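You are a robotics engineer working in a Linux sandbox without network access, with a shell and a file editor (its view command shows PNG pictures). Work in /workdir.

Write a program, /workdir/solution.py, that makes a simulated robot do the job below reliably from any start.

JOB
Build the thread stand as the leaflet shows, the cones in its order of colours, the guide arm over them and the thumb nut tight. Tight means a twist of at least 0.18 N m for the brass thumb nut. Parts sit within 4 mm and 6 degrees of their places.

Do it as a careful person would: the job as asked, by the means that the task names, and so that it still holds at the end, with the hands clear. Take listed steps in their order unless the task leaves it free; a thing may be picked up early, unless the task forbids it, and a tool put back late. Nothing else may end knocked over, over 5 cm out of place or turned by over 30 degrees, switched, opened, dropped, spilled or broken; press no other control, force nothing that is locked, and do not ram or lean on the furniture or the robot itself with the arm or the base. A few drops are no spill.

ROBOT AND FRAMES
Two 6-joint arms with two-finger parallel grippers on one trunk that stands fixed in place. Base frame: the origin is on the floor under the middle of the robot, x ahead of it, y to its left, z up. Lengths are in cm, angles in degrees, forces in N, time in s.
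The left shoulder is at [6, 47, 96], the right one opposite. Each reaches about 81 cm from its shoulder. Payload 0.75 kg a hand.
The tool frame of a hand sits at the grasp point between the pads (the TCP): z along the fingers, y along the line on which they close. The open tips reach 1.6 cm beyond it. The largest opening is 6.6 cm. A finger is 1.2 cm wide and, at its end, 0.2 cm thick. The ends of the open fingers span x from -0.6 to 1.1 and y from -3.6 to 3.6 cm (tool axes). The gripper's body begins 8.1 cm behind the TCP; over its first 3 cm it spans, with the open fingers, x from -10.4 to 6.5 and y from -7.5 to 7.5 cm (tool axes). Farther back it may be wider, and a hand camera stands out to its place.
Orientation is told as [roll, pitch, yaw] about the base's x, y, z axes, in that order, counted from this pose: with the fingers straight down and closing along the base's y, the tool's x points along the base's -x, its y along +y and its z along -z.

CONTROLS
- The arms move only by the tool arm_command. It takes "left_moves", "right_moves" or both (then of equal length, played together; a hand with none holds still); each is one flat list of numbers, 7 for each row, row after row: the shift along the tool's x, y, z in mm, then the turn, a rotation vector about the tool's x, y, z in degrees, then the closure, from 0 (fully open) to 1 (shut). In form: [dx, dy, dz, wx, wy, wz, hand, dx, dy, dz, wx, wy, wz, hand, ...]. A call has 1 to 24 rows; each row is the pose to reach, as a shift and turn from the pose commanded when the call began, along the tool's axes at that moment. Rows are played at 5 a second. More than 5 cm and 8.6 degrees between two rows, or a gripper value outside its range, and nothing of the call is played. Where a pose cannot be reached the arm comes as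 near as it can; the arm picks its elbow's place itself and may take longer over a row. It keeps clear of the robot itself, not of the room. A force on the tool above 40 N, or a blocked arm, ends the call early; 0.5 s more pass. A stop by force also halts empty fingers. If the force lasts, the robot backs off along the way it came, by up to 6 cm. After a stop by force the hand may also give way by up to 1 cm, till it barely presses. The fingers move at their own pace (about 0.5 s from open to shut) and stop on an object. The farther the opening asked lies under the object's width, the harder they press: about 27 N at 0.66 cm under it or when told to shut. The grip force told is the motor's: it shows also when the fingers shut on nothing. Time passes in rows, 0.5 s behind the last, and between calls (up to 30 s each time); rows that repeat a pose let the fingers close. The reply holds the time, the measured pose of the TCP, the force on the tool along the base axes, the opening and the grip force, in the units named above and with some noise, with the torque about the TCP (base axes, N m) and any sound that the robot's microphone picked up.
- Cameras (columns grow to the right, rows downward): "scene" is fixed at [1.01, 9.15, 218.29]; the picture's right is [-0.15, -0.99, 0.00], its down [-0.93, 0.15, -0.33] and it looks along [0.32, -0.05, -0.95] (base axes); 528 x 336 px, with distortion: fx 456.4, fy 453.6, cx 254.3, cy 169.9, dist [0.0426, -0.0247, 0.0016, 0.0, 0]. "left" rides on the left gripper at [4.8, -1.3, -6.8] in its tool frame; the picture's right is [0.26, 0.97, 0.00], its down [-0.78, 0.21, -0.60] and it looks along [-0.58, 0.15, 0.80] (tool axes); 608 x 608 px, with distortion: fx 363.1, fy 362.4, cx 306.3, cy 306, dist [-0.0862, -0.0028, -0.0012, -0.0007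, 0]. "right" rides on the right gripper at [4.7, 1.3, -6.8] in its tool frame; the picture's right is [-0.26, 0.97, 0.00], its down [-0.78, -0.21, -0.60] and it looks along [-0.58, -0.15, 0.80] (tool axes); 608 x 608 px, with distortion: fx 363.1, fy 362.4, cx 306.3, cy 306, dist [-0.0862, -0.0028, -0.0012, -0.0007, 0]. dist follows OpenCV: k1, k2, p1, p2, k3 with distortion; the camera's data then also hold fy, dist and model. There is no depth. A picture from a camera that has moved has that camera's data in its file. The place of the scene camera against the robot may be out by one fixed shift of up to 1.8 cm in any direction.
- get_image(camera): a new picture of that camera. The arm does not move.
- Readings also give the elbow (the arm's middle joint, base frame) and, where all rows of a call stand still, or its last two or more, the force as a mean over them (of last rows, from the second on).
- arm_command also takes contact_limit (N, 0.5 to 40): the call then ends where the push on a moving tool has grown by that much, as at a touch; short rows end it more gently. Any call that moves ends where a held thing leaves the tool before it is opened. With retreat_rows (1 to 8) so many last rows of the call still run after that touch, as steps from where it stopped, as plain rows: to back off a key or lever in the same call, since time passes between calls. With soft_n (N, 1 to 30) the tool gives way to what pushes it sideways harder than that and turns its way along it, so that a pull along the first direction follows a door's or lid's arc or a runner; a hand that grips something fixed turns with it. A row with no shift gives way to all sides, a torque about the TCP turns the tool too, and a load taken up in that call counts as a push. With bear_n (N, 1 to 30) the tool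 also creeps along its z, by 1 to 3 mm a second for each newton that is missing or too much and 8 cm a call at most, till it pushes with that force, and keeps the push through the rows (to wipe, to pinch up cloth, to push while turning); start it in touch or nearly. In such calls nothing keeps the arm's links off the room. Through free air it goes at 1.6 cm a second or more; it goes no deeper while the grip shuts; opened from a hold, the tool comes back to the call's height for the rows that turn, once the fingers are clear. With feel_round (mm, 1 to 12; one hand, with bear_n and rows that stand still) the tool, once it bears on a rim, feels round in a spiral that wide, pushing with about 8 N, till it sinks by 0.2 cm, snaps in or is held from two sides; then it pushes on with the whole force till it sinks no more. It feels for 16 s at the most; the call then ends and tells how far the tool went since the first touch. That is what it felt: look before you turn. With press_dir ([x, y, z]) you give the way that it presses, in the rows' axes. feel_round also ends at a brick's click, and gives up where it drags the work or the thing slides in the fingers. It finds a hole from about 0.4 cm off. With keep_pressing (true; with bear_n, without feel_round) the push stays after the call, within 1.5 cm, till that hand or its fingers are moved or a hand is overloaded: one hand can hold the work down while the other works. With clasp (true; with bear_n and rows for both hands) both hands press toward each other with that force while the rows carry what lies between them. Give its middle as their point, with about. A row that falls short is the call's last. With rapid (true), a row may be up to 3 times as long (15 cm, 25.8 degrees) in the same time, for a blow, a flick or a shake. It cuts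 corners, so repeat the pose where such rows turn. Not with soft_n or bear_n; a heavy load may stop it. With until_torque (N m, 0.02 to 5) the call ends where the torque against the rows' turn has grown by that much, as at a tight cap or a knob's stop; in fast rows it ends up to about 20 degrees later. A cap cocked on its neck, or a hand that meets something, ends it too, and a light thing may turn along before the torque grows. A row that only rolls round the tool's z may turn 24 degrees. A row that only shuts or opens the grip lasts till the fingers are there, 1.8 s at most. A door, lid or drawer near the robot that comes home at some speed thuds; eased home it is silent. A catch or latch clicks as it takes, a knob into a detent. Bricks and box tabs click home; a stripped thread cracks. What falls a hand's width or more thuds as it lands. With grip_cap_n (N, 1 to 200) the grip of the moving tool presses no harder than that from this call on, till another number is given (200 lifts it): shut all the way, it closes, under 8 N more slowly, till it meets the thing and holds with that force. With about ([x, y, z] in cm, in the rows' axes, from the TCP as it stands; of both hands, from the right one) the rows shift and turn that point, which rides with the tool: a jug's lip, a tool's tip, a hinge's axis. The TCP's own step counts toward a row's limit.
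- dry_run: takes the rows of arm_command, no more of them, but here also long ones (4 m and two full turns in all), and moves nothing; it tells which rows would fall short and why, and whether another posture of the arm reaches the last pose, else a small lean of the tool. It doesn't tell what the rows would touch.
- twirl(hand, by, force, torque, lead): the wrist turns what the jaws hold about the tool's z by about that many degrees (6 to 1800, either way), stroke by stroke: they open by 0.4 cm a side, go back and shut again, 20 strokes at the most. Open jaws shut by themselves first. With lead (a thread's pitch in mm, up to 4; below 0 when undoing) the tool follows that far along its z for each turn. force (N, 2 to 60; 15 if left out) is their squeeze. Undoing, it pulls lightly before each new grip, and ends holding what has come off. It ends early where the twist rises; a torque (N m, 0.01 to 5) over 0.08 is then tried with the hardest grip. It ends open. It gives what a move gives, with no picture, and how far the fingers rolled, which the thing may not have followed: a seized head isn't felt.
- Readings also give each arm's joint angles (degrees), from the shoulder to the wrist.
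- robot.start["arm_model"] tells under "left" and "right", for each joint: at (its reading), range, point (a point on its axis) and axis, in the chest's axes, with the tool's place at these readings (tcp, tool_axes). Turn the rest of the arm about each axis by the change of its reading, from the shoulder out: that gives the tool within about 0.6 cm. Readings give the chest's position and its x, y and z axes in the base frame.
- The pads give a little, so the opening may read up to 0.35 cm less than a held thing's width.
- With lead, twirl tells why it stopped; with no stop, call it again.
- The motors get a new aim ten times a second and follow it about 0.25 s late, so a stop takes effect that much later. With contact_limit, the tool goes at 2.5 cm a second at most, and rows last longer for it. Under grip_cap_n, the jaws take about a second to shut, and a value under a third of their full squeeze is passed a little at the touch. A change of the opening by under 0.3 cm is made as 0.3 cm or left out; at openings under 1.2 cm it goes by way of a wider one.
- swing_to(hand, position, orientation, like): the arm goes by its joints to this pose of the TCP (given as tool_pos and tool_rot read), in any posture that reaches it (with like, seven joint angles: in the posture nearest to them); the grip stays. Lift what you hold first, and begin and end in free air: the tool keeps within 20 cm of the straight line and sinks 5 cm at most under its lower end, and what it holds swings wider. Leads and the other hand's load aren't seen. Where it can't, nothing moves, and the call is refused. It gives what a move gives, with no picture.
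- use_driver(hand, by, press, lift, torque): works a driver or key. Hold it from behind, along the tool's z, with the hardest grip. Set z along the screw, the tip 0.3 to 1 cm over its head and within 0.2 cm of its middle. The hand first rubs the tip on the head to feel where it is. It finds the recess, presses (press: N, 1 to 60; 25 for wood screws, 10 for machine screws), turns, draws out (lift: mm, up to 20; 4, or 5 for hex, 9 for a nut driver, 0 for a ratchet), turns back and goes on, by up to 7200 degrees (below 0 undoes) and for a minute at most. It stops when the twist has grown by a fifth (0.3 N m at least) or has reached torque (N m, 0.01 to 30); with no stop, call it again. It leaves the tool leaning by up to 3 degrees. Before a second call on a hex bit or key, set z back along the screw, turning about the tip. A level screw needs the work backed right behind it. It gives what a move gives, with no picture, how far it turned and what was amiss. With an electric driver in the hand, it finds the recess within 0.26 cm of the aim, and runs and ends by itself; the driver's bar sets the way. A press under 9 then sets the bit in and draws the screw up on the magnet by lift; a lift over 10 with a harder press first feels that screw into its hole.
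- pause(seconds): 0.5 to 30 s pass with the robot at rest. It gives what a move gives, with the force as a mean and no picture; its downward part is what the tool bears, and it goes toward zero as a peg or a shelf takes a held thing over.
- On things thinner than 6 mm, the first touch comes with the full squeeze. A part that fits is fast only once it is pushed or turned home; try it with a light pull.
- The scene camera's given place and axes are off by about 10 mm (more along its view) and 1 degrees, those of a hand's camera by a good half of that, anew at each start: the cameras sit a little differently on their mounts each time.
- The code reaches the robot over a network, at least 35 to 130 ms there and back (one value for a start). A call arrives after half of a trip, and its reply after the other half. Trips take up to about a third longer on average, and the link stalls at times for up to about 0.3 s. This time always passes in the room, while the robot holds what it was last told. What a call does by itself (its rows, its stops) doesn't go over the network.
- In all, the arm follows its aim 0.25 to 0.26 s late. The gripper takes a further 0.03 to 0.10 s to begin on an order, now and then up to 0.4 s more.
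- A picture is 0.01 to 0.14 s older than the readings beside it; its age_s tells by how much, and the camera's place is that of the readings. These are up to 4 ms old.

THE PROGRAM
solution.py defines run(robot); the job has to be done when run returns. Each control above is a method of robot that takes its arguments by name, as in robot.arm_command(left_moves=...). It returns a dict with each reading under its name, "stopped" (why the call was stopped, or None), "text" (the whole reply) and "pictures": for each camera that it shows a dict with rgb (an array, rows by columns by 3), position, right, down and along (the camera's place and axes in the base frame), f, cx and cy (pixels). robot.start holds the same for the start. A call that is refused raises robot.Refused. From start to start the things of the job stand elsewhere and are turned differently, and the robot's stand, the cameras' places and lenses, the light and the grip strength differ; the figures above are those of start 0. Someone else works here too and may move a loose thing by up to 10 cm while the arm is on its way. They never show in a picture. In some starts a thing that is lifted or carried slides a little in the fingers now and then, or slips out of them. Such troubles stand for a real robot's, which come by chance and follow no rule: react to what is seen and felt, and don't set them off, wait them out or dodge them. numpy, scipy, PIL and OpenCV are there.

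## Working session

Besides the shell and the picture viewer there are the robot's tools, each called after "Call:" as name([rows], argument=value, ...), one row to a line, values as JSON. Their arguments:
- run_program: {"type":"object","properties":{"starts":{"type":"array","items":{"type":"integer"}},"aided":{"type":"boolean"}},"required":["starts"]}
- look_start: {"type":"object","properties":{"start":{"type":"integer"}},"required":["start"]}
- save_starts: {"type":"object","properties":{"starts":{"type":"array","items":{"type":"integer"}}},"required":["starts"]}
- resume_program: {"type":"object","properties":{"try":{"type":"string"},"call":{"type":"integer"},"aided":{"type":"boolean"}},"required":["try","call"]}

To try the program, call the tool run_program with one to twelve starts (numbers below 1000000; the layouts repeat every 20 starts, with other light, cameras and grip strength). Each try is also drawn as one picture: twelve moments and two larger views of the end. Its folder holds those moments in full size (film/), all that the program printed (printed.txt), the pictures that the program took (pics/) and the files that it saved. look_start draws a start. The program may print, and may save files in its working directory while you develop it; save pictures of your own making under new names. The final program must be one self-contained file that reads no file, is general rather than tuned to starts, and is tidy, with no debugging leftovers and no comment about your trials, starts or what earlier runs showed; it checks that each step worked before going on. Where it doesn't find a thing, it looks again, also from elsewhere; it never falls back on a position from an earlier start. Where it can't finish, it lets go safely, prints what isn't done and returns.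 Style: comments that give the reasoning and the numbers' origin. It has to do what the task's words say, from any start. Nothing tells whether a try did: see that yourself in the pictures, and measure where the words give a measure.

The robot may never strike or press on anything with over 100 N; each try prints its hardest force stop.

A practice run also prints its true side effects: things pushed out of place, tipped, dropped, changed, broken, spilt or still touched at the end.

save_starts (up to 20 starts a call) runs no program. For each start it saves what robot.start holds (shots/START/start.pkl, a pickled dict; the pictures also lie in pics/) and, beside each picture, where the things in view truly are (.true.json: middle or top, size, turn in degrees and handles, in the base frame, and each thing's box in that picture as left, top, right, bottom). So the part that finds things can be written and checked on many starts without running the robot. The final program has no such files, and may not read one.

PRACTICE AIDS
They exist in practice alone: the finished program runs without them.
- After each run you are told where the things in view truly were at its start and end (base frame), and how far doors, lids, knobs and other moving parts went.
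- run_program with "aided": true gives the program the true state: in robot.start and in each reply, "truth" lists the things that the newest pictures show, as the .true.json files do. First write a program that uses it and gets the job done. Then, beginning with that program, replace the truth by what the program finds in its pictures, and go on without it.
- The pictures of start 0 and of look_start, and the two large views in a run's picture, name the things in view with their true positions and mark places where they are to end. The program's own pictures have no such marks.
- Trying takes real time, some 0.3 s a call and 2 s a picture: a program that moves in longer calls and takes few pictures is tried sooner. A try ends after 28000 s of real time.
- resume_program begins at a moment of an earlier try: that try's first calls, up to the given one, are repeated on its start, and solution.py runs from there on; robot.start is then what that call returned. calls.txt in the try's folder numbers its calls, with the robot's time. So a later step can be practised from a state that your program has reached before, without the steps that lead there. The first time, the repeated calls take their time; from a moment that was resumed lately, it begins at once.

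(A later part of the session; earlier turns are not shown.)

```bash
cd /workdir; cat src/k_build.py
```

```text
# ---------------------------------------------------------------------------------------------
# The job
# ---------------------------------------------------------------------------------------------

BOSSES, SOCKET = [(0, PITCH), (0, 0), (0, -PITCH)], [(SOCKET_X, 0)]
# The leaflet's steps in their order: each kind's places on the base, left to right, and its height there.
STEPS = {SPINDLE: (BOSSES, PLATE_TOP), DISH: (BOSSES, BOSS_TOP), SLEEVE: (BOSSES, BOSS_TOP + DISH_TOP),
         CONE: (BOSSES, BOSS_TOP + DISH_FLOOR), MAST: (SOCKET, PLATE_TOP), GUIDE: (SOCKET, PLATE_TOP + MAST_SHOULDER),
         NUT: (SOCKET, PLATE_TOP + STUD_TOP - NUT_COLLAR)}
SPARE_TRIES = 8  # for each step, beyond one for each part
AWKWARD = 7.0  # the cost of a carry above which it pays to look for one in two stages


class Job(Hands):
    def __init__(self, robot):
        super().__init__(robot)
        self.seats, self.tight = {}, False
        self.roomy = {}  # the places at which loose parts have been found to have room enough

    def lookouts(self):
        """Go through the lookouts, with a picture at each."""
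        for arm in self.arms:
            self.park(self.other(arm))
            arm.set_opening(OPEN)
            for lookout in LOOKOUTS:
                self.travel(arm, self.posture(arm, *lookout))
                self.look(arm)
                yield lookout

    def survey(self):
        scene = self.scene
        for arm in self.arms:
            arm.line(raised(arm.tool, max(33 - arm.tool[2, 3], 0.5)))
        for _ in self.lookouts():
            pass
        for kind in (BASE, RACK):
            if not self.find(kind):
                raise Trouble(f"the {kind.name} isn't to be seen")
        if not self.search(lambda: scene.all(LEAFLET), apply(scene.one(BASE).place, [15, 0, 10])):
            raise Trouble("the leaflet isn't to be seen")
        for kind in SOUGHT:
            self.find(kind)
        self.park(self.arms[1])
        for _ in range(4):
            if scene.leaflet_hues is None:
                drawing = apply(scene.one(LEAFLET).place @ LEAFLET_FACE, [0, 10.5, 5])
                self.look_at(self.arms[0], [drawing], distances=(35,), anew=True)
        if scene.leaflet_hues is None:
            raise Trouble("the leaflet's colours can't be read")
        self.stock_rack()

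    def stock_rack(self):
        """The rack looks the same from both ends; the mast, which towers over one of them, tells them apart."""
        rack = self.scene.one(RACK)
        arm = min(self.arms, key=lambda arm: np.linalg.norm(rack.place[:3, 3] - arm.kin.shoulder))
        for _ in range(4):
            over_ends = [apply(rack.place, [0, y, 11]) for y in (-7, 7)]
            shot = self.look_at(arm, over_ends, distances=(30,), across=rack.place[:3, 1], anew=True)
            if not shot:
                continue
            ends = [Seat(rack, pose(None, [0, way * RACK_MAST, 0]), RACK_FLOOR) for way in (1, -1)]
            screens = self.scene.screens(shot)
            supports = [self.scene.fit(shot, end.linked, MAST.shape, None, screens, IN_A_HOLE)[0].support
                        for end in ends]
            if max(supports) > 0.45 and np.ptp(supports) > 0.12:
                break
        else:
            raise Trouble("the mast isn't to be seen in the rack")
        rack.place = rack.place @ pose(rz(180 * np.argmax(supports)))
        for kind, y in [(SPINDLE, y) for y in RACK_SPINDLES] + [(MAST, RACK_MAST)]:
            seat = Seat(rack, pose(None, [0, y, 0]), RACK_FLOOR, RACK_TOP)
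            place, link = seat.linked()
            thing = self.scene.add(kind, place, IN_A_HOLE, link)
            thing.seat = seat
            self.scene.measure(shot, thing)

    def search(self, found, near=None):
        """Look round a point, then all over the bench, until `found()` holds."""
        arms = [] if near is None else sorted(self.arms, key=lambda arm: np.linalg.norm(near - arm.kin.shoulder))
        for arm in 2 * arms:
            if not found():
                self.look_at(arm, [near], distances=(25, 33), dips=(40, 60), anew=True)
        lookouts = self.lookouts()
        while not found() and next(lookouts, None):
            pass
        return found()

    def find(self, kind):
        """See to it that all things of a kind are accounted for."""
        near = next((apply(stray.place, UP) for stray in self.scene.strays(kind)), None)
        return self.search(lambda: self.scene.count(kind) == (len(STEPS[kind][0]) if kind in STEPS else 1), near)

    def occupant(self, seat):
        return next((thing for thing in self.scene.things if thing.seat is seat), None)

    def nominal(self, kind):
        """Where the parts of a kind are to end."""
        spots, height = STEPS[kind]
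        return [self.scene.one(BASE).place @ pose(None, [*spot, height]) for spot in spots]

    def make_seats(self, kind):
        """Rods go into the base; all else goes onto a rod, which may lean a little."""
        base, (spots, height) = self.scene.one(BASE), STEPS[kind]
        if kind in RODS:
            entry = BOSS_TOP if kind is SPINDLE else SOCKET_TOP
            return [Seat(base, pose(None, [*spot, 0]), height, entry) for spot in spots]
        if spots is BOSSES:
            return [Seat(self.occupant(seat), np.eye(4), height - PLATE_TOP, SPINDLE_TOP)
                    for seat in self.seats[SPINDLE]]
        mast = self.occupant(self.seats[MAST][0])
        yaw = bearing((inv(mast.place) @ base.place)[:3, 0])
        entries = (STUD_TOP, TENON_TOP) if kind is GUIDE else (STUD_TOP,)
        return [Seat(mast, pose(rz(yaw - wrapped(yaw, 90))), height - PLATE_TOP, *entries)]

    def taking(self, thing, but=(), to_come=()):
        return stances(self.arms, self.room_at(thing.seat, [thing, *but], to_come), thing.kind, thing.place, thing.seat)

    def giving(self, kind, seat, but=()):
        return stances(self.arms, self.room_at(seat, but), kind, seat.place, seat)

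    @property
    def midway(self):
        """The spot in front of the base, which both hands reach well."""
        return self.scene.one(BASE).place @ pose(None, [-14, 0, 0])

    def bare_spots(self, thing, reserved=()):
        """Places on the bench where a part has 1.5 cm to spare; first those that are near midway and have 3 cm."""
        stand = [(kind, place) for kind in STEPS for place in self.nominal(kind)]
        kind, room = thing.kind, Room(self.scene, [thing], to_come=[*reserved, *stand])
        bare = cv2.morphologyEx(self.scene.bare.astype(np.uint8), cv2.MORPH_CLOSE, np.ones((5, 5)))
        on_the_bench = bare & (GRID[..., 0] > 26)  # and well back from its front edge
        outline = kind.shape.points[::5] * [1, 1, 0]
        for yaw in np.arange(0, kind.symmetry or 1, 30):
            mask = footprint(kind, yaw, 1.0)
            cover = cv2.filter2D(on_the_bench.astype(np.float32), -1, mask / mask.sum(), borderType=cv2.BORDER_CONSTANT)
            options, chosen = [], []
            for cell in GRID[::3, ::3][cover[::3, ::3] > 0.97]:
                place = pose(rz(yaw), [*cell, 0])
                spare = room.distances(np.c_[apply(place, outline), np.zeros(len(outline))]).min()
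                if spare > 1.5:
                    options.append((apart(place, self.midway) - 4 * min(spare, 3), place))
            for _, place in sorted(options, key=lambda option: option[0]):
                if len(chosen) < (3 if kind.symmetry else 8) and all(apart(place, other) > 6 for other in chosen):
                    chosen.append(place)
                    yield Seat(None, place, 0.0)

    def best_relay(self, thing, taking, giving=None, to_come=()):
        """The cheapest first stage of a carry that goes on to `giving`: its total cost, its spot and its stances."""
        room, options = Room(self.scene, [thing], to_come=to_come), [(np.inf, None, None, None)]
        for spot in self.bare_spots(thing, to_come) if taking and thing.kind not in RODS else ():
            there = stances(self.arms, room, thing.kind, spot.place)
            cost, first, second = best_carry(taking, there)
            options.append((cost + best_carry(there, giving or there)[0], spot, first, second))
        return min(options, key=lambda option: option[0])

    def carry(self, thing, seat, taking, giving):
        """Take a part and put it on a seat. If it won't go on, back off and come anew, watched from elsewhere."""
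        arm = giving.arm
        arm.set_opening(min(arm.opening, taking.grip.width + SLACK))
        self.travel(arm, taking.joints[-1])
        self.post_watcher(thing, seat, giving, taking.joints[:1])
        self.take(thing, taking)
        for last in (False, False, True):
            try:
                seen = self.put(seat, giving)
                break
            except Trouble as trouble:
                if last or isinstance(trouble, Slipped) or not arm.load:
                    raise
                print(f"{trouble}; trying again")
            self.back_off(arm)
            giving = self.stance_in_hand(arm, [seat])[1]
            self.post_watcher(thing, seat, giving, across=rz(giving.heading)[:, 0])
        if seat.parent:
            self.verify(thing, seat, seen)

    def stance_in_hand(self, arm, seats):
        """The first of the seats that a part can be brought to as it now sits in the hand, and the stance for it."""
        thing = arm.load
        self.check_load(arm, None, 0.1, 1.5)
        tilt = math.degrees(math.atan2(-thing.place[0, 2], -thing.place[2, 2]))
        for seat in seats:
            rise = max(hover(thing.kind, arm.grip), clearing(seat))
            option = best_stance(arm, self.room_at(seat), thing.kind, arm.grip, seat.place, tilt, rise)
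            if option:
                return seat, option
        raise Trouble(f"the {arm.side} arm can't set the {thing.kind.name} down as it holds it")

    def verify(self, thing, seat, seen):
        """The part has to show on its seat, within the job's 4 mm and 6 degrees less the doubt of the sighting."""
        sightings = thing.sightings - seen
        if not seen:
            thing.loosen(spread([0.2, 0.2, 0.5], [2, 2, 0]))
        if not self.search(lambda: thing.sightings > sightings, seat.place[:3, 3]):
            self.lose(thing)
            raise Trouble(f"the {thing.kind.name} isn't on its seat")
        foot, lean = self.offset(thing, seat)
        # A rod's foot shows poorly, but within 1 cm of a hole and as low as its floor it can only be in it.
        beside = np.linalg.norm(foot[:2]) > (1.0 if thing.kind in RODS else 0.35)
        if beside or not -0.7 < foot[2] - seat.height < 0.3 or lean > 5:
            thing.seat = Seat(seat.parent, seat.frame, foot[2], *seat.entries)
            raise Trouble(f"the {thing.kind.name} doesn't sit right")
        if thing.kind in RODS:
            self.scene.bed(thing)

    def lose(self, thing):
        """A part that has fallen is somewhere on the bench, most likely under where it was."""
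        place = thing.world
        thing.move_to(pose(rz(bearing(place[:3, 0])), [*place[:2, 3], 0]), None, spread([1, 1, 0.01], [0.1, 0.1, 5]))
        thing.seat, thing.misses = None, 1

    def let_fall(self, arm):
        """A part that slips out right over a seat may be caught by it, which is yet to be seen."""
        thing, arm.load = arm.load, None
        self.lose(thing)
        for seat in filter(None, [arm.source, *self.seats.get(thing.kind, [])]):
            if not self.occupant(seat) and apart(seat.place, thing.place) < 1.5:
                thing.move_to(*seat.linked(), IN_A_HOLE)
                thing.seat, thing.misses = seat, 1

    def back_off(self, arm):
        """Straight up is free wherever the hands work: rods, holes and parts all stand upright."""
        if not arm.load:
            arm.set_opening(max(arm.width, arm.grip.width) + SLACK if arm.closure > 0.99 else arm.opening)
        for _ in range(6):
            to_things, to_other = self.room_for(arm).gaps(arm, arm.q, arm.width, loaded=True)
            if to_things < 2 and to_other > 0:
                arm.rise(2.5)

    def set_down(self, arm):
        """Put what a hand holds back into the rack, or on the bare bench."""
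        thing = arm.load
        seat, giving = self.stance_in_hand(arm, [arm.source] if thing.kind in RODS else self.bare_spots(thing))
        self.post_watcher(thing, seat, giving)
        self.put(seat, giving)

    def lay_down(self, arm):
        """The last resort for a part that can't be made out or set upright: lower it to the bench as it hangs."""
        thing, room = arm.load, self.room_for(arm)
        lowest = np.r_[thing.world[:2, 3], apply(thing.world, thing.kind.shape.points)[:, 2].min()]
        for spot in self.bare_spots(thing):
            tool = pose(None, spot.place[:3, 3] - lowest) @ arm.tool
            low, high = (arm.joints_for(raised(tool, height)) for height in (0, 5))
            if all(allowed(arm, q) and room.gap(arm, q, arm.grip.width + SLACK, loaded=True, tips_low=True) > 0.3
                   for q in (low, high)):
                self.travel(arm, high)
                arm.line(tool, speed=3, free=False)
                arm.set_opening(arm.grip.width + SLACK)
                self.let_fall(arm)
                return arm.rise(5)
        raise Trouble(f"there is no room for the {thing.kind.name} on the bench")

    def stand_clear(self):
        for arm in self.arms:
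            if arm.has_lost_load:
                self.let_fall(arm)
            self.back_off(arm)

    def empty_hands(self):
        self.stand_clear()
        for arm, get_rid in itertools.product(self.arms, (self.set_down, self.set_down, self.lay_down)):
            try:
                if arm.load:
                    get_rid(arm)
            except Trouble as trouble:
                print(trouble)
                self.stand_clear()
        if any(arm.load for arm in self.arms):
            raise Trouble("a hand can't be emptied")
        if self.part and self.part.seat and self.part.misses:
            self.verify(self.part, self.part.seat, False)

    def suits(self, thing, seat):
        """A part that hangs on a seat has to be put right there; a cone goes where the leaflet shows its colour."""
        def hangs_on(part):
            return bool(part.seat) and part.seat.parent is seat.parent and part.seat.frame is seat.frame

        if any(map(hangs_on, self.scene.all(thing.kind))):
            return hangs_on(thing)
        if thing.kind is CONE:
            return np.argmax(np.array(self.scene.leaflet_hues) @ thing.hue) == self.seats[CONE].index(seat)
        return True

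    def advance(self, kind, seats):
        """Bring one part of a kind onto one of the open seats, or a stage nearer to it."""
        scene = self.scene
        self.find(kind)
        parts = [thing for thing in scene.all(kind)
                 if thing.seat not in self.seats[kind] and thing not in scene.strays(kind)]
        taking = {thing: self.taking(thing) for thing in parts}
        giving = {seat: self.giving(kind, seat) for seat in seats}
        carries = {(thing, seat): best_carry(taking[thing], giving[seat])
                   for thing in parts for seat in seats if self.suits(thing, seat)}
        if not carries:
            raise Trouble(f"no {kind.name} is to be found for the open seats")
        # Parts are dealt out to the seats as a whole, so that no hard pair is left over for the end.
        deals = [[pair for pair in zip(order, seats) if pair in carries]
                 for order in itertools.permutations(parts + [None] * len(seats), len(seats))]
        deal = min(deals, key=lambda deal: sum(min(carries[pair][0], 2 * AWKWARD) - 100 for pair in deal))
        # The seat that is hardest to reach is served first, while its neighbours are low.
        hardship = {pair: carries[pair][2].cost if carries[pair][2] else -1 - (not taking[pair[0]]) for pair in deal}
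        thing, seat = max(deal, key=hardship.get)
        cost, first, second = carries[thing, seat]
        if cost > AWKWARD:
            relay = self.best_relay(thing, taking[thing], giving[seat])
            if relay[0] + 1 < cost:
                return self.carry(thing, *relay[1:])
        if not first:
            return self.make_room(thing, seat)
        self.carry(thing, seat, first, second)

    def make_room(self, thing, seat):
        """Move a loose part that keeps the fingers from this one or its seat, else one that is in the way midway."""
        loose = [other for other in self.scene.things if other.kind in STEPS and not other.seat and other is not thing]

        def ways(*but):
            return min(len(self.taking(thing, but)), len(self.giving(thing.kind, seat, but)))

        near = sorted(loose, key=lambda other: min(apart(other.place, thing.place), apart(other.place, seat.place)))[:3]
        movers = sorted((other for other in near if ways(other) > ways()), key=ways, reverse=True)
        movers += sorted(loose, key=lambda other: apart(other.place, self.midway))[:2]
        for other in movers:
            _, spot, first, second = self.best_relay(other, self.taking(other), to_come=[(thing.kind, self.midway)])
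            if spot and apart(spot.place, other.place) > 3:
                self.carry(other, spot, first, second)
                return self.look_at(first.arm, [self.midway[:3, 3]], distances=(33,), dips=(60,))
        raise Trouble(f"neither hand can get the {thing.kind.name} to its seat")

    def clear_ahead(self, kind):
        """Move away, while they can still be reached, the later parts that the growing stand would hem in."""
        order = list(STEPS)
        for thing in self.scene.things:
            judged = thing in self.roomy and apart(thing.place, self.roomy[thing]) < 1.5
            if thing.kind in order[order.index(kind) + 1:] and not (thing.seat or thing.misses or judged):
                earlier = order[:order.index(thing.kind)]
                gone = [other for other in self.scene.things if other.kind in earlier]
                standing = earlier + [thing.kind] * (STEPS[thing.kind][0] is BOSSES)
                to_come = [(k, place) for k in standing for place in self.nominal(k)]
                later = min((option.cost for option in self.taking(thing, gone, to_come).values()), default=np.inf)
                if later > 3:
                    taking = self.taking(thing)
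                    relay = self.best_relay(thing, taking, to_come=to_come)
                    if not relay[1] or relay[2].cost + 1 > later:
                        continue
                    self.carry(thing, *relay[1:])
                self.roomy[thing] = thing.place

    def persist(self, done, act, tries):
        """Act until a step is done. After any trouble the hands are emptied and the bench is seen afresh."""
        upset = False
        for _ in range(tries):
            try:
                if upset:
                    self.empty_hands()
                upset = False
                if done():
                    return
                act()
            except Trouble as trouble:
                print(trouble)
                upset = True
        if upset or not done():
            raise Trouble("too many tries have failed")

    def install(self, kind):
        seats = self.seats[kind] = self.make_seats(kind)

        def act():
            self.clear_ahead(kind)
            self.advance(kind, [seat for seat in seats if not self.occupant(seat)])

        self.persist(lambda: all(map(self.occupant, seats)), act, len(seats) + SPARE_TRIES)

    def tighten(self):
        seat = self.seats[NUT][0]
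        if not self.occupant(seat):
            return self.install(NUT)
        twist = Spanner(self, self.occupant(seat)).screw_down()
        if twist < TIGHT:
            raise Trouble("the thumb nut hasn't come down tight on the guide arm")
        self.tight, seat.height = True, Spanner.HOME
        print(f"the thumb nut holds a twist of {twist:.2f} N m")

    def build(self):
        self.persist(lambda: self.scene.all(MAST), self.survey, 3)
        for kind in STEPS:
            self.install(kind)
        self.persist(lambda: self.tight, self.tighten, 5)

    def undone(self):
        """What is missing or out of place, as last seen."""
        faults = []
        for kind, (spots, _) in STEPS.items():
            right = 0
            for seat in filter(self.occupant, self.seats.get(kind, [])):
                foot, lean = self.offset(self.occupant(seat), seat)
                turn = max(lean, abs(self.skew(self.occupant(seat))))
                right += np.linalg.norm(foot - seat.height * UP) < 0.4 and turn < 6
            if right < len(spots):
                faults.append(f"{kind.name}: {right} of {len(spots)} in place")
        return faults + ["the thumb nut isn't tight"] * (not self.tight)

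    def finish(self):
        """Empty the hands, look the stand over and take the arms out of the way."""
        def look_over():
            for arm in self.arms if self.scene.all(BASE) else ():
                stand = [apply(self.scene.one(BASE).place, [2, 0, z]) for z in (3, 22)]
                self.look_at(arm, stand, distances=(36,), dips=(25, 40))
                self.park(arm)

        for action in (self.empty_hands, self.empty_hands, look_over):
            try:
                action()
            except Trouble as trouble:
                print(trouble)


def run(robot):
    job = Job(robot)
    try:
        job.build()
    except Exception as trouble:  # whatever it was, no part may be left hanging in a hand
        print(f"giving up: {trouble}")
    job.finish()
    faults = job.undone()
    print("not done: " + "; ".join(faults) if faults else "the thread stand is built")
```

```bash
cd /workdir; cat src/b_shapes.py; cat dev/pm.py; cat dev/pl.py
```

```text
# ---------------------------------------------------------------------------------------------
# Shapes: the edges a thing shows from a viewpoint, and the volume by which it hides others
# ---------------------------------------------------------------------------------------------

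CIRCLE = np.c_[np.cos(np.arange(32) * math.pi / 16), np.sin(np.arange(32) * math.pi / 16)]


def oblong(x0, x1, y0, y1):
    return np.array([[x1, y0], [x1, y1], [x0, y1], [x0, y0]], float)


SQUARE = oblong(-1, 1, -1, 1)


def ring(outline, z):
    return np.c_[outline, np.full(len(outline), float(z))]


def rounded(corners, radius, inset=0.0):
    """A convex polygon (anticlockwise) with rounded corners, drawn in by `inset`."""
    corners, out = np.asarray(corners, float), []
    for before, corner, after in zip(np.roll(corners, 1, 0), corners, np.roll(corners, -1, 0)):
        n1, n2 = (unit([d[1], -d[0]]) for d in (corner - before, after - corner))
        centre = corner - radius * (n1 + n2) / (1 + n1 @ n2)
        out += [centre + (radius - inset) * unit(n1 + s * (n2 - n1)) for s in np.linspace(0, 1, 6)]
    return np.array(out)


class Shape:
    """Edge samples with their two faces' normals, and convex pieces for the hiding test."""

    def __init__(self, spacing=0.31, rough=0.02):
        """`spacing` is in cm between samples (3 to 14 pixels in the hand cameras); `rough` is how far an edge
        may show from where it is modelled, through rounded corners, gloss or a soft outline."""
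        self.spacing, self.rough, self.pieces = spacing, rough, []
        self.points, self.steps, self.left, self.right = (np.zeros((0, 3)) for _ in range(4))
        self.crease, self.sunk = np.zeros(0, bool), np.zeros(0)

    def loft(self, rings, creases=(), upright_creases=False, skip=()):
        """Join rings that run outward along the bottom, up the outside, inward and down the bore."""
        rings = np.array(rings, float)
        turned = np.roll(rings, -1, 1)
        normals = np.cross(turned[:-1] - rings[1:], turned[1:] - rings[:-1])
        normals /= np.linalg.norm(normals, axis=2, keepdims=True) + 1e-12
        level = np.broadcast_to(UP, (1,) + rings.shape[1:])
        normals = np.concatenate([-level, normals, level])
        heights = rings[:, :, 2].mean(1)
        for k in range(len(rings)):
            if k not in skip:
                # An edge inside a bore's mouth is in view if the spot straight above it is.
                sunk = heights[:k + 1].max() - heights[k]
                self.add_edges(rings[k], turned[k], normals[k], normals[k + 1], k in creases, sunk)
            if k and heights[k] > heights[k - 1] + 1e-3:
                self.add_edges(rings[k - 1], rings[k], np.roll(normals[k], 1, 0), normals[k], upright_creases, 0.0)
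                planes, corners = np.vstack([normals[k], UP, -UP]), np.vstack(rings[k - 1:k + 1])
                self.pieces.append((planes, (corners @ planes.T).max(0), corners))
        self.centre = (self.points.min(0) + self.points.max(0)) / 2
        self.radius = np.linalg.norm(self.points - self.centre, axis=1).max()
        return self

    def lathe(self, profile, at=(0, 0), outline=CIRCLE, **marks):
        return self.loft([ring(outline * r + at, z) for r, z in profile], **marks)

    def block(self, x0, x1, y0, y1, z0, z1, **marks):
        return self.loft([ring(oblong(x0, x1, y0, y1), z) for z in (z0, z1)], **marks)

    def add_edges(self, a, b, left, right, crease, sunk):
        count = np.ceil(np.linalg.norm(b - a, axis=1) / self.spacing).astype(int)
        i = np.repeat(np.arange(len(a)), count)
        steps = (b - a)[i] / count[i, None]
        number = np.arange(len(i)) - np.repeat(np.cumsum(count) - count, count) + 0.5
        self.points = np.vstack([self.points, a[i] + number[:, None] * steps])
        self.steps = np.vstack([self.steps, steps])
        self.left, self.right = np.vstack([self.left, left[i]]), np.vstack([self.right, right[i]])
        self.crease, self.sunk = np.r_[self.crease, np.full(len(i), crease)], np.r_[self.sunk, np.full(len(i), sunk)]

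    def showing(self, eye):
        """The samples that face an eye given in the shape's frame, and which of them are outline."""
        ray = eye - self.points
        left, right = (ray * self.left).sum(1) > 0, (ray * self.right).sum(1) > 0
        index = np.flatnonzero((left != right) | (self.crease & left))
        return index, (left != right)[index]

    def hides(self, eye, points, margin):
        """Which points lie behind the shape, grown by `margin` (all in the shape's frame)."""
        hidden, rays = np.zeros(len(points), bool), points - eye
        nearest = np.clip(rays @ (self.centre - eye) / (rays * rays).sum(1), 0, 1)[:, None] * rays + eye
        near = np.flatnonzero(np.linalg.norm(nearest - self.centre, axis=1) < self.radius + 0.2 + abs(margin))
        for planes, offsets, _ in self.pieces if len(near) else ():
            gap = offsets + margin - planes @ eye
            if margin < 0:
                gap[-2:] -= 0.9 * margin  # pieces that are stacked must not part
            rate = rays[near] @ planes.T
            t = gap / np.where(np.abs(rate) < 1e-9, 1e-9, rate)
            hidden[near] |= np.where(rate < 0, t, 0).max(1) < np.where(rate >= 0, t, 1).min(1)
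        return hidden


def cylinder(radius, z0, z1, x=0.0, y=0.0):
    """A solid is the pose of its middle and its half sizes: x, y and z, and a radius that rounds it off."""
    return pose(None, [x, y, (z0 + z1) / 2]), [0, 0, (z1 - z0) / 2, radius]


def cuboid(x0, x1, y0, y1, z0, z1, frame=np.eye(4)):
    middle = [(x0 + x1) / 2, (y0 + y1) / 2, (z0 + z1) / 2]
    return frame @ pose(None, middle), [(x1 - x0) / 2, (y1 - y0) / 2, (z1 - z0) / 2, 0]


class Kind:
    """A sort of thing: its edges, its colour class, and the solids that the hands keep clear of.

    `symmetry` is the turn about its upright axis after which it looks the same (0: any turn)."""

    def __init__(self, name, paint, symmetry, shape, solids):
        self.name, self.paint, self.symmetry, self.shape, self.solids = name, paint, symmetry, shape, solids
        self.height = shape.points[:, 2].max()


# The kit's sizes, measured by fitting these outlines to close pictures of the parts. Each origin is in
# the middle of the underside, except where told.
PITCH, SOCKET_X, PLATE_TOP, BOSS_TOP, SOCKET_TOP = 9.5, 6.0, 1.0, 3.2, 5.2  # the base's holes end on its plate
RACK_FLOOR, RACK_TOP, RACK_SPINDLES, RACK_MAST = 0.6, 3.6, (7.5, 3.0, -1.5), -7.0
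SPINDLE_TOP, MAST_SHOULDER, TENON_TOP, STUD_TOP, HUB_TOP = 9.5, 19.0, 20.75, 21.95, 1.8
DISH_FLOOR, DISH_TOP = 0.25, 1.6
NUT_COLLAR, THREAD = 0.5, 0.1  # the collar slips over the stud before the thread (M6) takes hold
LEAFLET_FACE = pose(rot([0, 30.2 * DEG, 0]), [0, 0, 0.5])  # x into the sheet, z up along it
LEAFLET_WIDTH, LEAFLET_LENGTH = 42.0, 30.0


def base_kind():
    """Origin under the middle boss, x toward the socket."""
    corners = [(-3.88, 13.92), (-3.88, -13.92), (4.47, -13.92), (8.27, -2.86), (8.27, 2.86), (4.47, 13.92)]
    plate = [ring(rounded(corners, 1.9, inset), z) for inset, z in ((0, 0), (0, 0.8), (0.06, 0.94), (0.2, 1))]
    shape = Shape(0.4).loft(plate)
    solids = [cuboid(-3.9, 5.5, -13.9, 13.9, 0, 1), cuboid(5.5, 8.3, -9, 9, 0, 1),
              cuboid(4.8, 7.2, -1.2, 1.2, 1, SOCKET_TOP)]
    for y in (-PITCH, 0, PITCH):
        shape.lathe([(1.4, 1), (1.2, BOSS_TOP), (0.54, BOSS_TOP), (0.43, 3.1), (0.43, 2.2)], (0, y),
                    creases=(0, 1, 3), skip=(4,))
        solids.append(cylinder(1.35, 1, BOSS_TOP, 0, y))
    shape.lathe([(1.2, 1), (1.2, SOCKET_TOP), (0.7, SOCKET_TOP), (0.63, 5.1), (0.63, 4.2)], (SOCKET_X, 0), SQUARE,
                creases=(0, 1, 3), upright_creases=True, skip=(4,))
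    return Kind("base", "slate", 360, shape, solids)


def guide_kind():
    """Origin under the hub's hole, x pointing away from the cross bar."""
    stem, bar = (-5.3, -1.2, -0.6, 0.6, 0, 1.2), (-6.7, -5.3, -10.7, 10.7, 0, 1.2)
    shape = Shape().lathe([(1.2, 0), (1.2, HUB_TOP), (0.48, HUB_TOP), (0.43, 1.7), (0.43, 0.8)], outline=SQUARE,
                          creases=(1, 3), upright_creases=True, skip=(4,))
    shape.block(*stem, creases=(1,)).block(*bar, creases=(1,), upright_creases=True)
    for y in (-PITCH, 0, PITCH):
        shape.lathe([(0.49, 1.2), (0.49, 1.25)], (-SOCKET_X, y), CIRCLE[::2], creases=(1,), skip=(0,))
    solids = [cuboid(-1.2, 1.2, -1.2, 1.2, 0, HUB_TOP), cuboid(*stem), cuboid(*bar)]
    return Kind("guide arm", "white", 360, shape, solids)


def leaflet_kind():
    """Origin at the middle of the lower edge; the sheet leans back along x."""
    edge = oblong(-0.03, 0.03, -LEAFLET_WIDTH / 2, LEAFLET_WIDTH / 2)
    shape = Shape(0.8).loft([ring(edge, 0.5), ring(edge, 0.5) + LEAFLET_FACE[:3, 2] * LEAFLET_LENGTH])
    return Kind("leaflet", "white", 360, shape, [cuboid(-0.2, 0.6, -21.2, 21.2, 0, LEAFLET_LENGTH, LEAFLET_FACE),
                                                 cuboid(0, 19.3, -21, 21, 0, 0.5)])


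BASE, GUIDE, LEAFLET = base_kind(), guide_kind(), leaflet_kind()
CROSS_BAR = Kind("cross bar", GUIDE.paint, 360, GUIDE.shape, GUIDE.solids[2:])
RACK = Kind("rack", "vivid", 180,
            Shape(0.4).block(-2.2, 2.2, -10, 10, 0, RACK_TOP, creases=(0, 1), upright_creases=True),
            [cuboid(-2.2, 2.2, -10, 10, 0, RACK_TOP)])
# The rods' feet are left out: polished steel mirrors what it is near, and a hole's rim is easily taken for them.
SPINDLE = Kind("spindle", None, 0,
               Shape(0.2, 0.03).lathe([(0.4, 0), (0.4, 9.4), (0.3, SPINDLE_TOP)], creases=(2,), skip=(0,)),
               [cylinder(0.4, 0, SPINDLE_TOP)])
MAST = Kind("mast", None, 90,
            Shape(0.25, 0.04).lathe([(0.6, 0), (0.6, MAST_SHOULDER), (0.39, MAST_SHOULDER), (0.39, TENON_TOP)],
                                    outline=SQUARE, creases=(1, 3), upright_creases=True, skip=(0,))
                             .lathe([(0.29, TENON_TOP), (0.29, STUD_TOP)], skip=(0,)),
            [cuboid(-0.6, 0.6, -0.6, 0.6, 0, MAST_SHOULDER), cylinder(0.45, MAST_SHOULDER, STUD_TOP)])
DISH = Kind("dish", "white", 0,
            Shape().lathe([(3, 0.14), (3, 0.45), (2.85, 0.45), (2.85, 0.25), (1, 0.25), (1, 1.6), (0.42, 1.6),
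                           (0.42, 0.6)], creases=(1, 5, 6), skip=(2, 3, 4, 7)),
            [cylinder(3, 0, 0.35), cylinder(1, 0, 1.6)])
SLEEVE = Kind("sleeve", "black", 0,
              Shape(0.25).lathe([(1.54, 0), (1.64, 0.15), (1.37, 2.96), (1.22, 3.18), (0.44, 3.18), (0.44, 2.2)],
                                creases=(4,), skip=(5,)),
              [cylinder(1.6, 0, 3.2)])
CONE = Kind("cone", "vivid", 0,
            Shape(rough=0.04).lathe([(2.05, 0), (2.05, 0.67), (2.58, 0.91), (2.8, 1.46), (2.04, 8.45), (1.75, 8.97),
                                     (1.34, 9.07), (1.29, 10), (0.99, 10), (0.99, 9)], creases=(1, 6, 7, 8), skip=(9,)),
            [cylinder(2.8, 0, 4), cylinder(2.5, 4, 6.5), cylinder(2.25, 6.5, 9), cylinder(1.3, 9, 10)])
NUT = Kind("thumb nut", "vivid", 0,
           Shape().lathe([(0.7, 0), (0.7, 0.45), (1.22, 0.45), (1.37, 0.58), (1.37, 1.18), (1.22, 1.42), (0.31, 1.42),
                          (0.31, 0.4)], creases=(6,), skip=(7,)),
           [cylinder(1.4, 0, 1.42)])


def finger_shape(side):
    """A finger in the tool's frame, y counted from its pad: a wedge that bulges behind its middle."""
    rings = [[(1.9, 0.6, -8.1), (1.9, 2.8, -8.1), (-1.9, 2.8, -8.1), (-1.9, 0.3, -8.1)],
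             [(2.7, 0.65, -5.5), (2.5, 2.9, -5.5), (-2.7, 2.9, -5.5), (-2.7, 0.6, -5.5)],
             [(2.1, 0.6, -4), (1.97, 2.61, -4), (-2.17, 2.61, -4), (-2.17, 0.55, -4)],
             [(0.83, 0, 1.66), (0.83, 0.17, 1.66), (-0.16, 0.17, 1.63), (-0.16, 0, 1.63)]]
    rings = (np.array(rings) * [1, side, 1])[:, ::side]
    return Shape().loft(rings[2:], skip=(0,)), Shape().loft(rings)


FINGER_TIPS, FINGERS = zip(finger_shape(1), finger_shape(-1))
# The rest of the hand as blocks in the tool's frame: rail, hand camera, the block opposite it, and wrist.
HAND_BLOCKS = [(-2.8, 2.8, -7.5, 7.5, -11, -8.1), (4, 6.6, -2.9, 2.9, -9.2, -6.4), (-10.5, -3, -2.7, 2.7, -14.6, -9.4),
               (-3.2, 3.2, -3.2, 3.2, -23, -11)]
HAND = Shape(2.0)
for hand_block in HAND_BLOCKS:
    HAND.block(*hand_block)


"""montage of raw pictures: pm.py cols scale RUN:n,n,n ... (rotated 180)"""
import sys,glob,cv2,numpy as np
cols,sc=int(sys.argv[1]),float(sys.argv[2]); ims=[]
for a in sys.argv[3:]:
    run,ns=a.split(':')
    for n in ns.split(','):
        f=glob.glob(f'/workdir/runs/{run}/pics/{int(n):03d}_*.png')[0]
        im=cv2.resize(cv2.imread(f)[::-1,::-1],None,fx=sc,fy=sc,interpolation=cv2.INTER_AREA)
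        cv2.putText(im,run[-3:]+':'+n,(5,20),0,0.6,(0,255,255),2); ims.append(im)
while len(ims)%cols: ims.append(0*ims[0])
cv2.imwrite('/workdir/v/a.png',np.vstack([np.hstack(ims[i:i+cols]) for i in range(0,len(ims),cols)]))
"""list pictures of a clean run: pl.py RUN first last"""
import sys,glob,json,os
run=sys.argv[1]; a,b=int(sys.argv[2]),int(sys.argv[3])
fs=sorted(glob.glob(f'/workdir/runs/{run}/pics/*.png'),key=lambda f:int(os.path.basename(f).split('_')[0]))
calls=[l.split() for l in open(f'/workdir/runs/{run}/calls.txt')]
imgs=[c for c in calls if c[-1]=='get_image']
fs=[f for f in fs if int(os.path.basename(f).split('_')[0])>0]
print(len(fs),len(imgs))
for f,c in zip(fs,imgs):
    n=int(os.path.basename(f).split('_')[0])
    if a<=n<=b:
        j=json.load(open(f[:-3]+'json')); print(os.path.basename(f),c[0],c[1],j['position'],j['along'])
```

```bash
cd /workdir; python dev/pl.py 032_start201 570 600; python dev/pl.py 032_start202 596 612;  python dev/pl.py 032_start207 578 595; grep -n "" runs/032_start202/calls.txt | sed -n '1,3p'; cat runs/032_start202/printed.txt
```

```text
303 303
574_right.png 526 715.7 [28.63, -14.83, 85.01] [0.6436, 0.5123, -0.5686]
576_right.png 528 718.0 [28.65, -14.9, 82.85] [0.6477, 0.5089, -0.567]
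579_right.png 531 720.9 [28.66, -14.98, 80.95] [0.6451, 0.5027, -0.5753]
582_right.png 534 724.5 [28.63, -14.88, 83.95] [0.6433, 0.5079, -0.5729]
587_right.png 539 731.5 [19.35, -23.25, 91.31] [0.6714, 0.536, -0.5118]
591_right.png 543 737.9 [31.44, -15.4, 83.67] [0.8096, -0.338, -0.4799]
593_right.png 545 739.9 [31.65, -15.09, 81.54] [0.8069, -0.347, -0.478]
595_right.png 547 741.8 [31.7, -15.05, 80.0] [0.8093, -0.3438, -0.4763]
598_right.png 550 745.5 [31.88, -14.85, 82.97] [0.8194, -0.332, -0.4674]
269 269
598_right.png 545 730.5 [30.21, -3.65, 83.6] [0.7069, 0.5888, -0.392]
600_right.png 547 732.6 [30.18, -3.67, 81.38] [0.7048, 0.5896, -0.3945]
605_right.png 552 737.6 [30.08, -3.63, 79.71] [0.705, 0.5944, -0.3869]
370 370
579_right.png 531 762.8 [23.3, -29.58, 83.68] [0.8862, -0.2242, -0.4055]
582_right.png 533 765.0 [23.25, -29.69, 81.39] [0.8855, -0.2266, -0.4057]
586_right.png 537 768.8 [23.19, -29.74, 79.69] [0.8916, -0.2129, -0.3995]
589_right.png 540 772.5 [23.01, -29.9, 82.61] [0.8869, -0.2211, -0.4059]
594_right.png 545 781.5 [24.53, -31.99, 90.89] [0.7972, 0.309, -0.5186]
1:1 1.4 s arm_command
2:2 3.0 s arm_command
3:3 4.8 s swing_to
the thumb nut slipped out of the right hand
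the thumb nut isn't where it was
the thumb nut isn't where it was
the thumb nut isn't where it was
the thumb nut isn't where it was
the thumb nut isn't where it was
the thumb nut isn't where it was
the thumb nut isn't where it was
the thumb nut isn't where it was
giving up: too many tries have failed
not done: thumb nut: 0 of 1 in place; the thumb nut isn't tight
```

```bash
cd /workdir; cat > dev/pc.py <<'EOF'
"""crop montage: pc.py cols x0 y0 size scale RUN:n,n ... (rotated 180)"""
import sys,glob,cv2,numpy as np
cols,x0,y0,s,sc=int(sys.argv[1]),int(sys.argv[2]),int(sys.argv[3]),int(sys.argv[4]),float(sys.argv[5]); ims=[]
for a in sys.argv[6:]:
    run,ns=a.split(':')
    for n in ns.split(','):
        f=glob.glob(f'/workdir/runs/{run}/pics/{int(n):03d}_*.png')[0]
        im=cv2.imread(f)[::-1,::-1][y0:y0+s,x0:x0+s]
        im=cv2.resize(im,None,fx=sc,fy=sc,interpolation=cv2.INTER_CUBIC)
        cv2.putText(im,run[:3]+'/'+run[-3:]+':'+n,(5,20),0,0.6,(0,255,255),2); ims.append(im)
while len(ims)%cols: ims.append(0*ims[0])
cv2.imwrite('/workdir/v/a.png',np.vstack([np.hstack(ims[i:i+cols]) for i in range(0,len(ims),cols)]))
EOF
python dev/pc.py 4 170 180 260 1.5 032_start201:579,582,595,598 032_start207:586,589 032_start202:600,605 033_start201:597 033_start202:605 033_start207:594
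```

```text
(no output)
```

View /workdir/v/a.png

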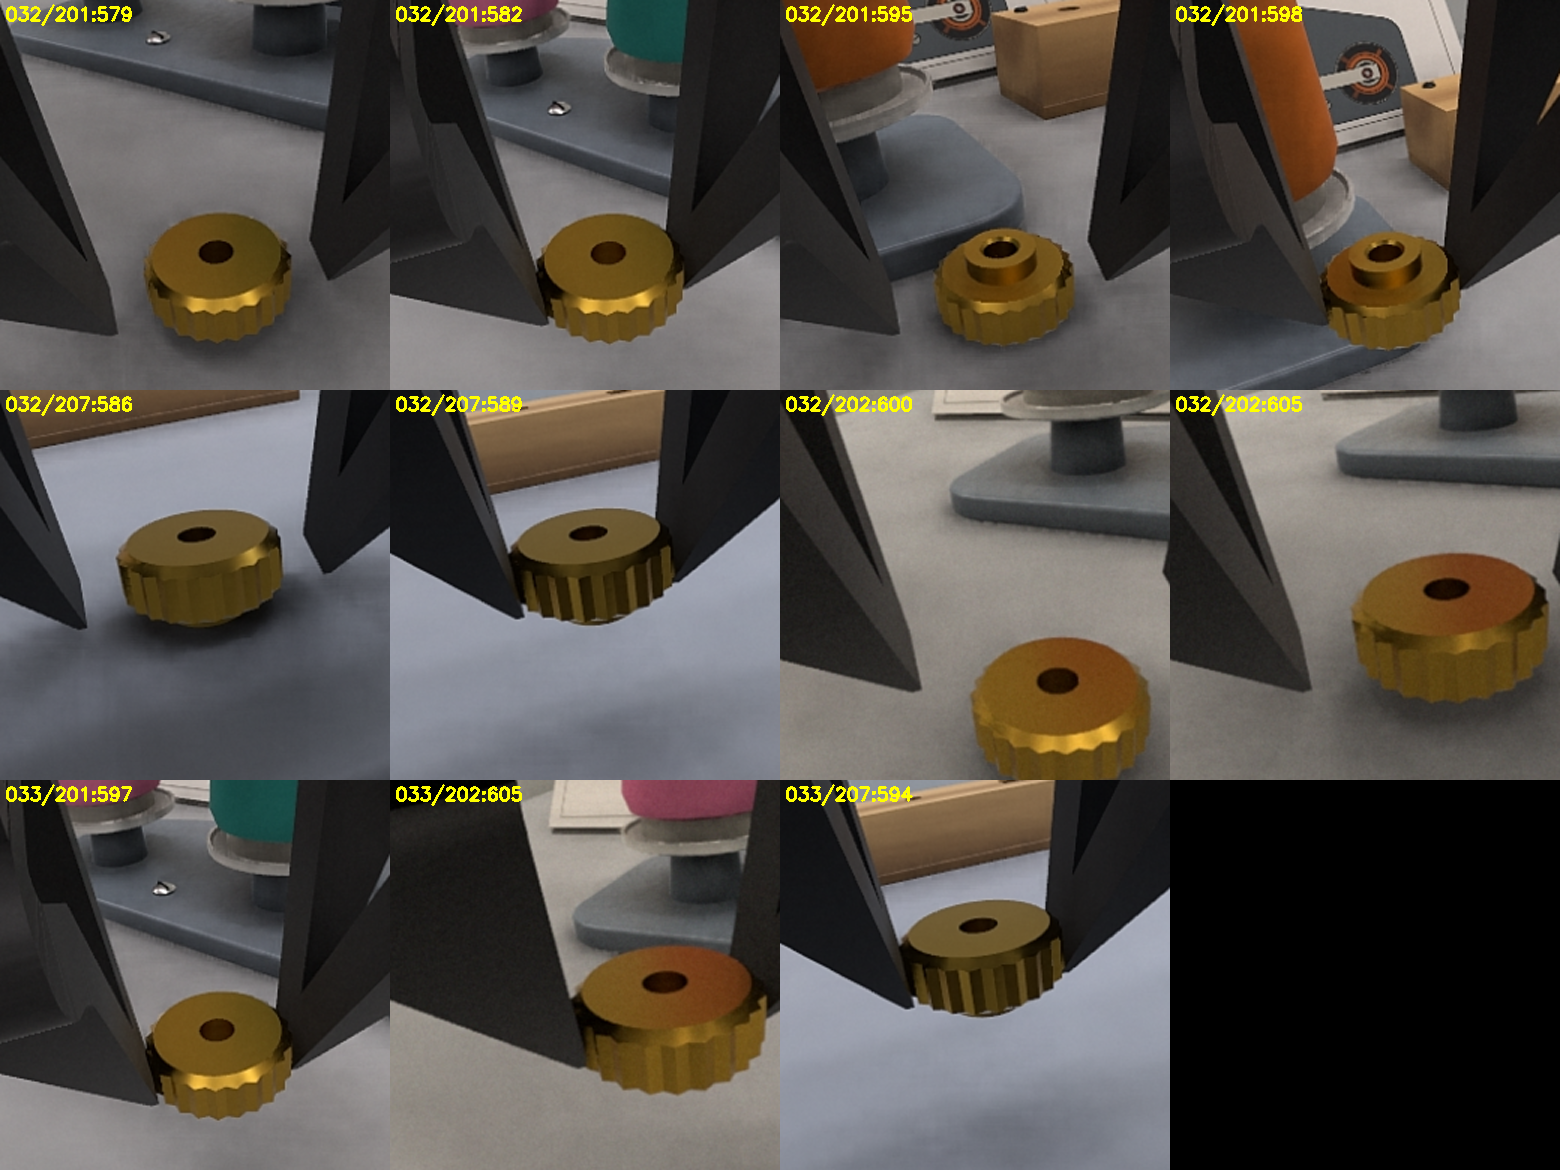

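```bash
cd /workdir; grep -l "" runs/*/printed.txt | wc -l; grep -i "slipped" runs/*/printed.txt | grep -v "^runs/031" | cut -c1-200 | head -40; echo; grep -c JUMP runs/0{26,27,28,29,30,33}*/dbg.txt | head -60
```

```text
61
runs/017_start51/printed.txt:#118 the spindle slipped out of the right hand
runs/032_start201/printed.txt:the thumb nut slipped out of the right hand
runs/032_start201/printed.txt:the thumb nut slipped out of the right hand
runs/032_start201/printed.txt:the thumb nut slipped out of the right hand
runs/032_start202/printed.txt:the thumb nut slipped out of the right hand
runs/032_start203/printed.txt:the guide arm slipped out of the right hand
runs/032_start207/printed.txt:the thumb nut slipped out of the right hand

runs/026_start53/dbg.txt:5
runs/026_start60/dbg.txt:11
runs/027_start44/dbg.txt:0
runs/027_start53/dbg.txt:6
runs/028_start100/dbg.txt:2
runs/028_start103/dbg.txt:1
runs/028_start105/dbg.txt:4
runs/028_start106/dbg.txt:3
runs/028_start112/dbg.txt:8
runs/028_start114/dbg.txt:3
runs/028_start115/dbg.txt:3
runs/028_start116/dbg.txt:0
runs/028_start118/dbg.txt:0
runs/028_start119/dbg.txt:1
runs/029_start103/dbg.txt:1
runs/029_start105/dbg.txt:0
runs/029_start106/dbg.txt:1
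runs/029_start116/dbg.txt:1
runs/030_start109/dbg.txt:3
runs/030_start117/dbg.txt:5
runs/030_start121/dbg.txt:2
runs/030_start122/dbg.txt:5
runs/030_start124/dbg.txt:0
runs/030_start127/dbg.txt:1
runs/030_start128/dbg.txt:2
runs/030_start130/dbg.txt:1
runs/030_start133/dbg.txt:2
runs/030_start51/dbg.txt:1
runs/033_start201/dbg.txt:3
runs/033_start202/dbg.txt:2
runs/033_start203/dbg.txt:0
runs/033_start207/dbg.txt:2
```

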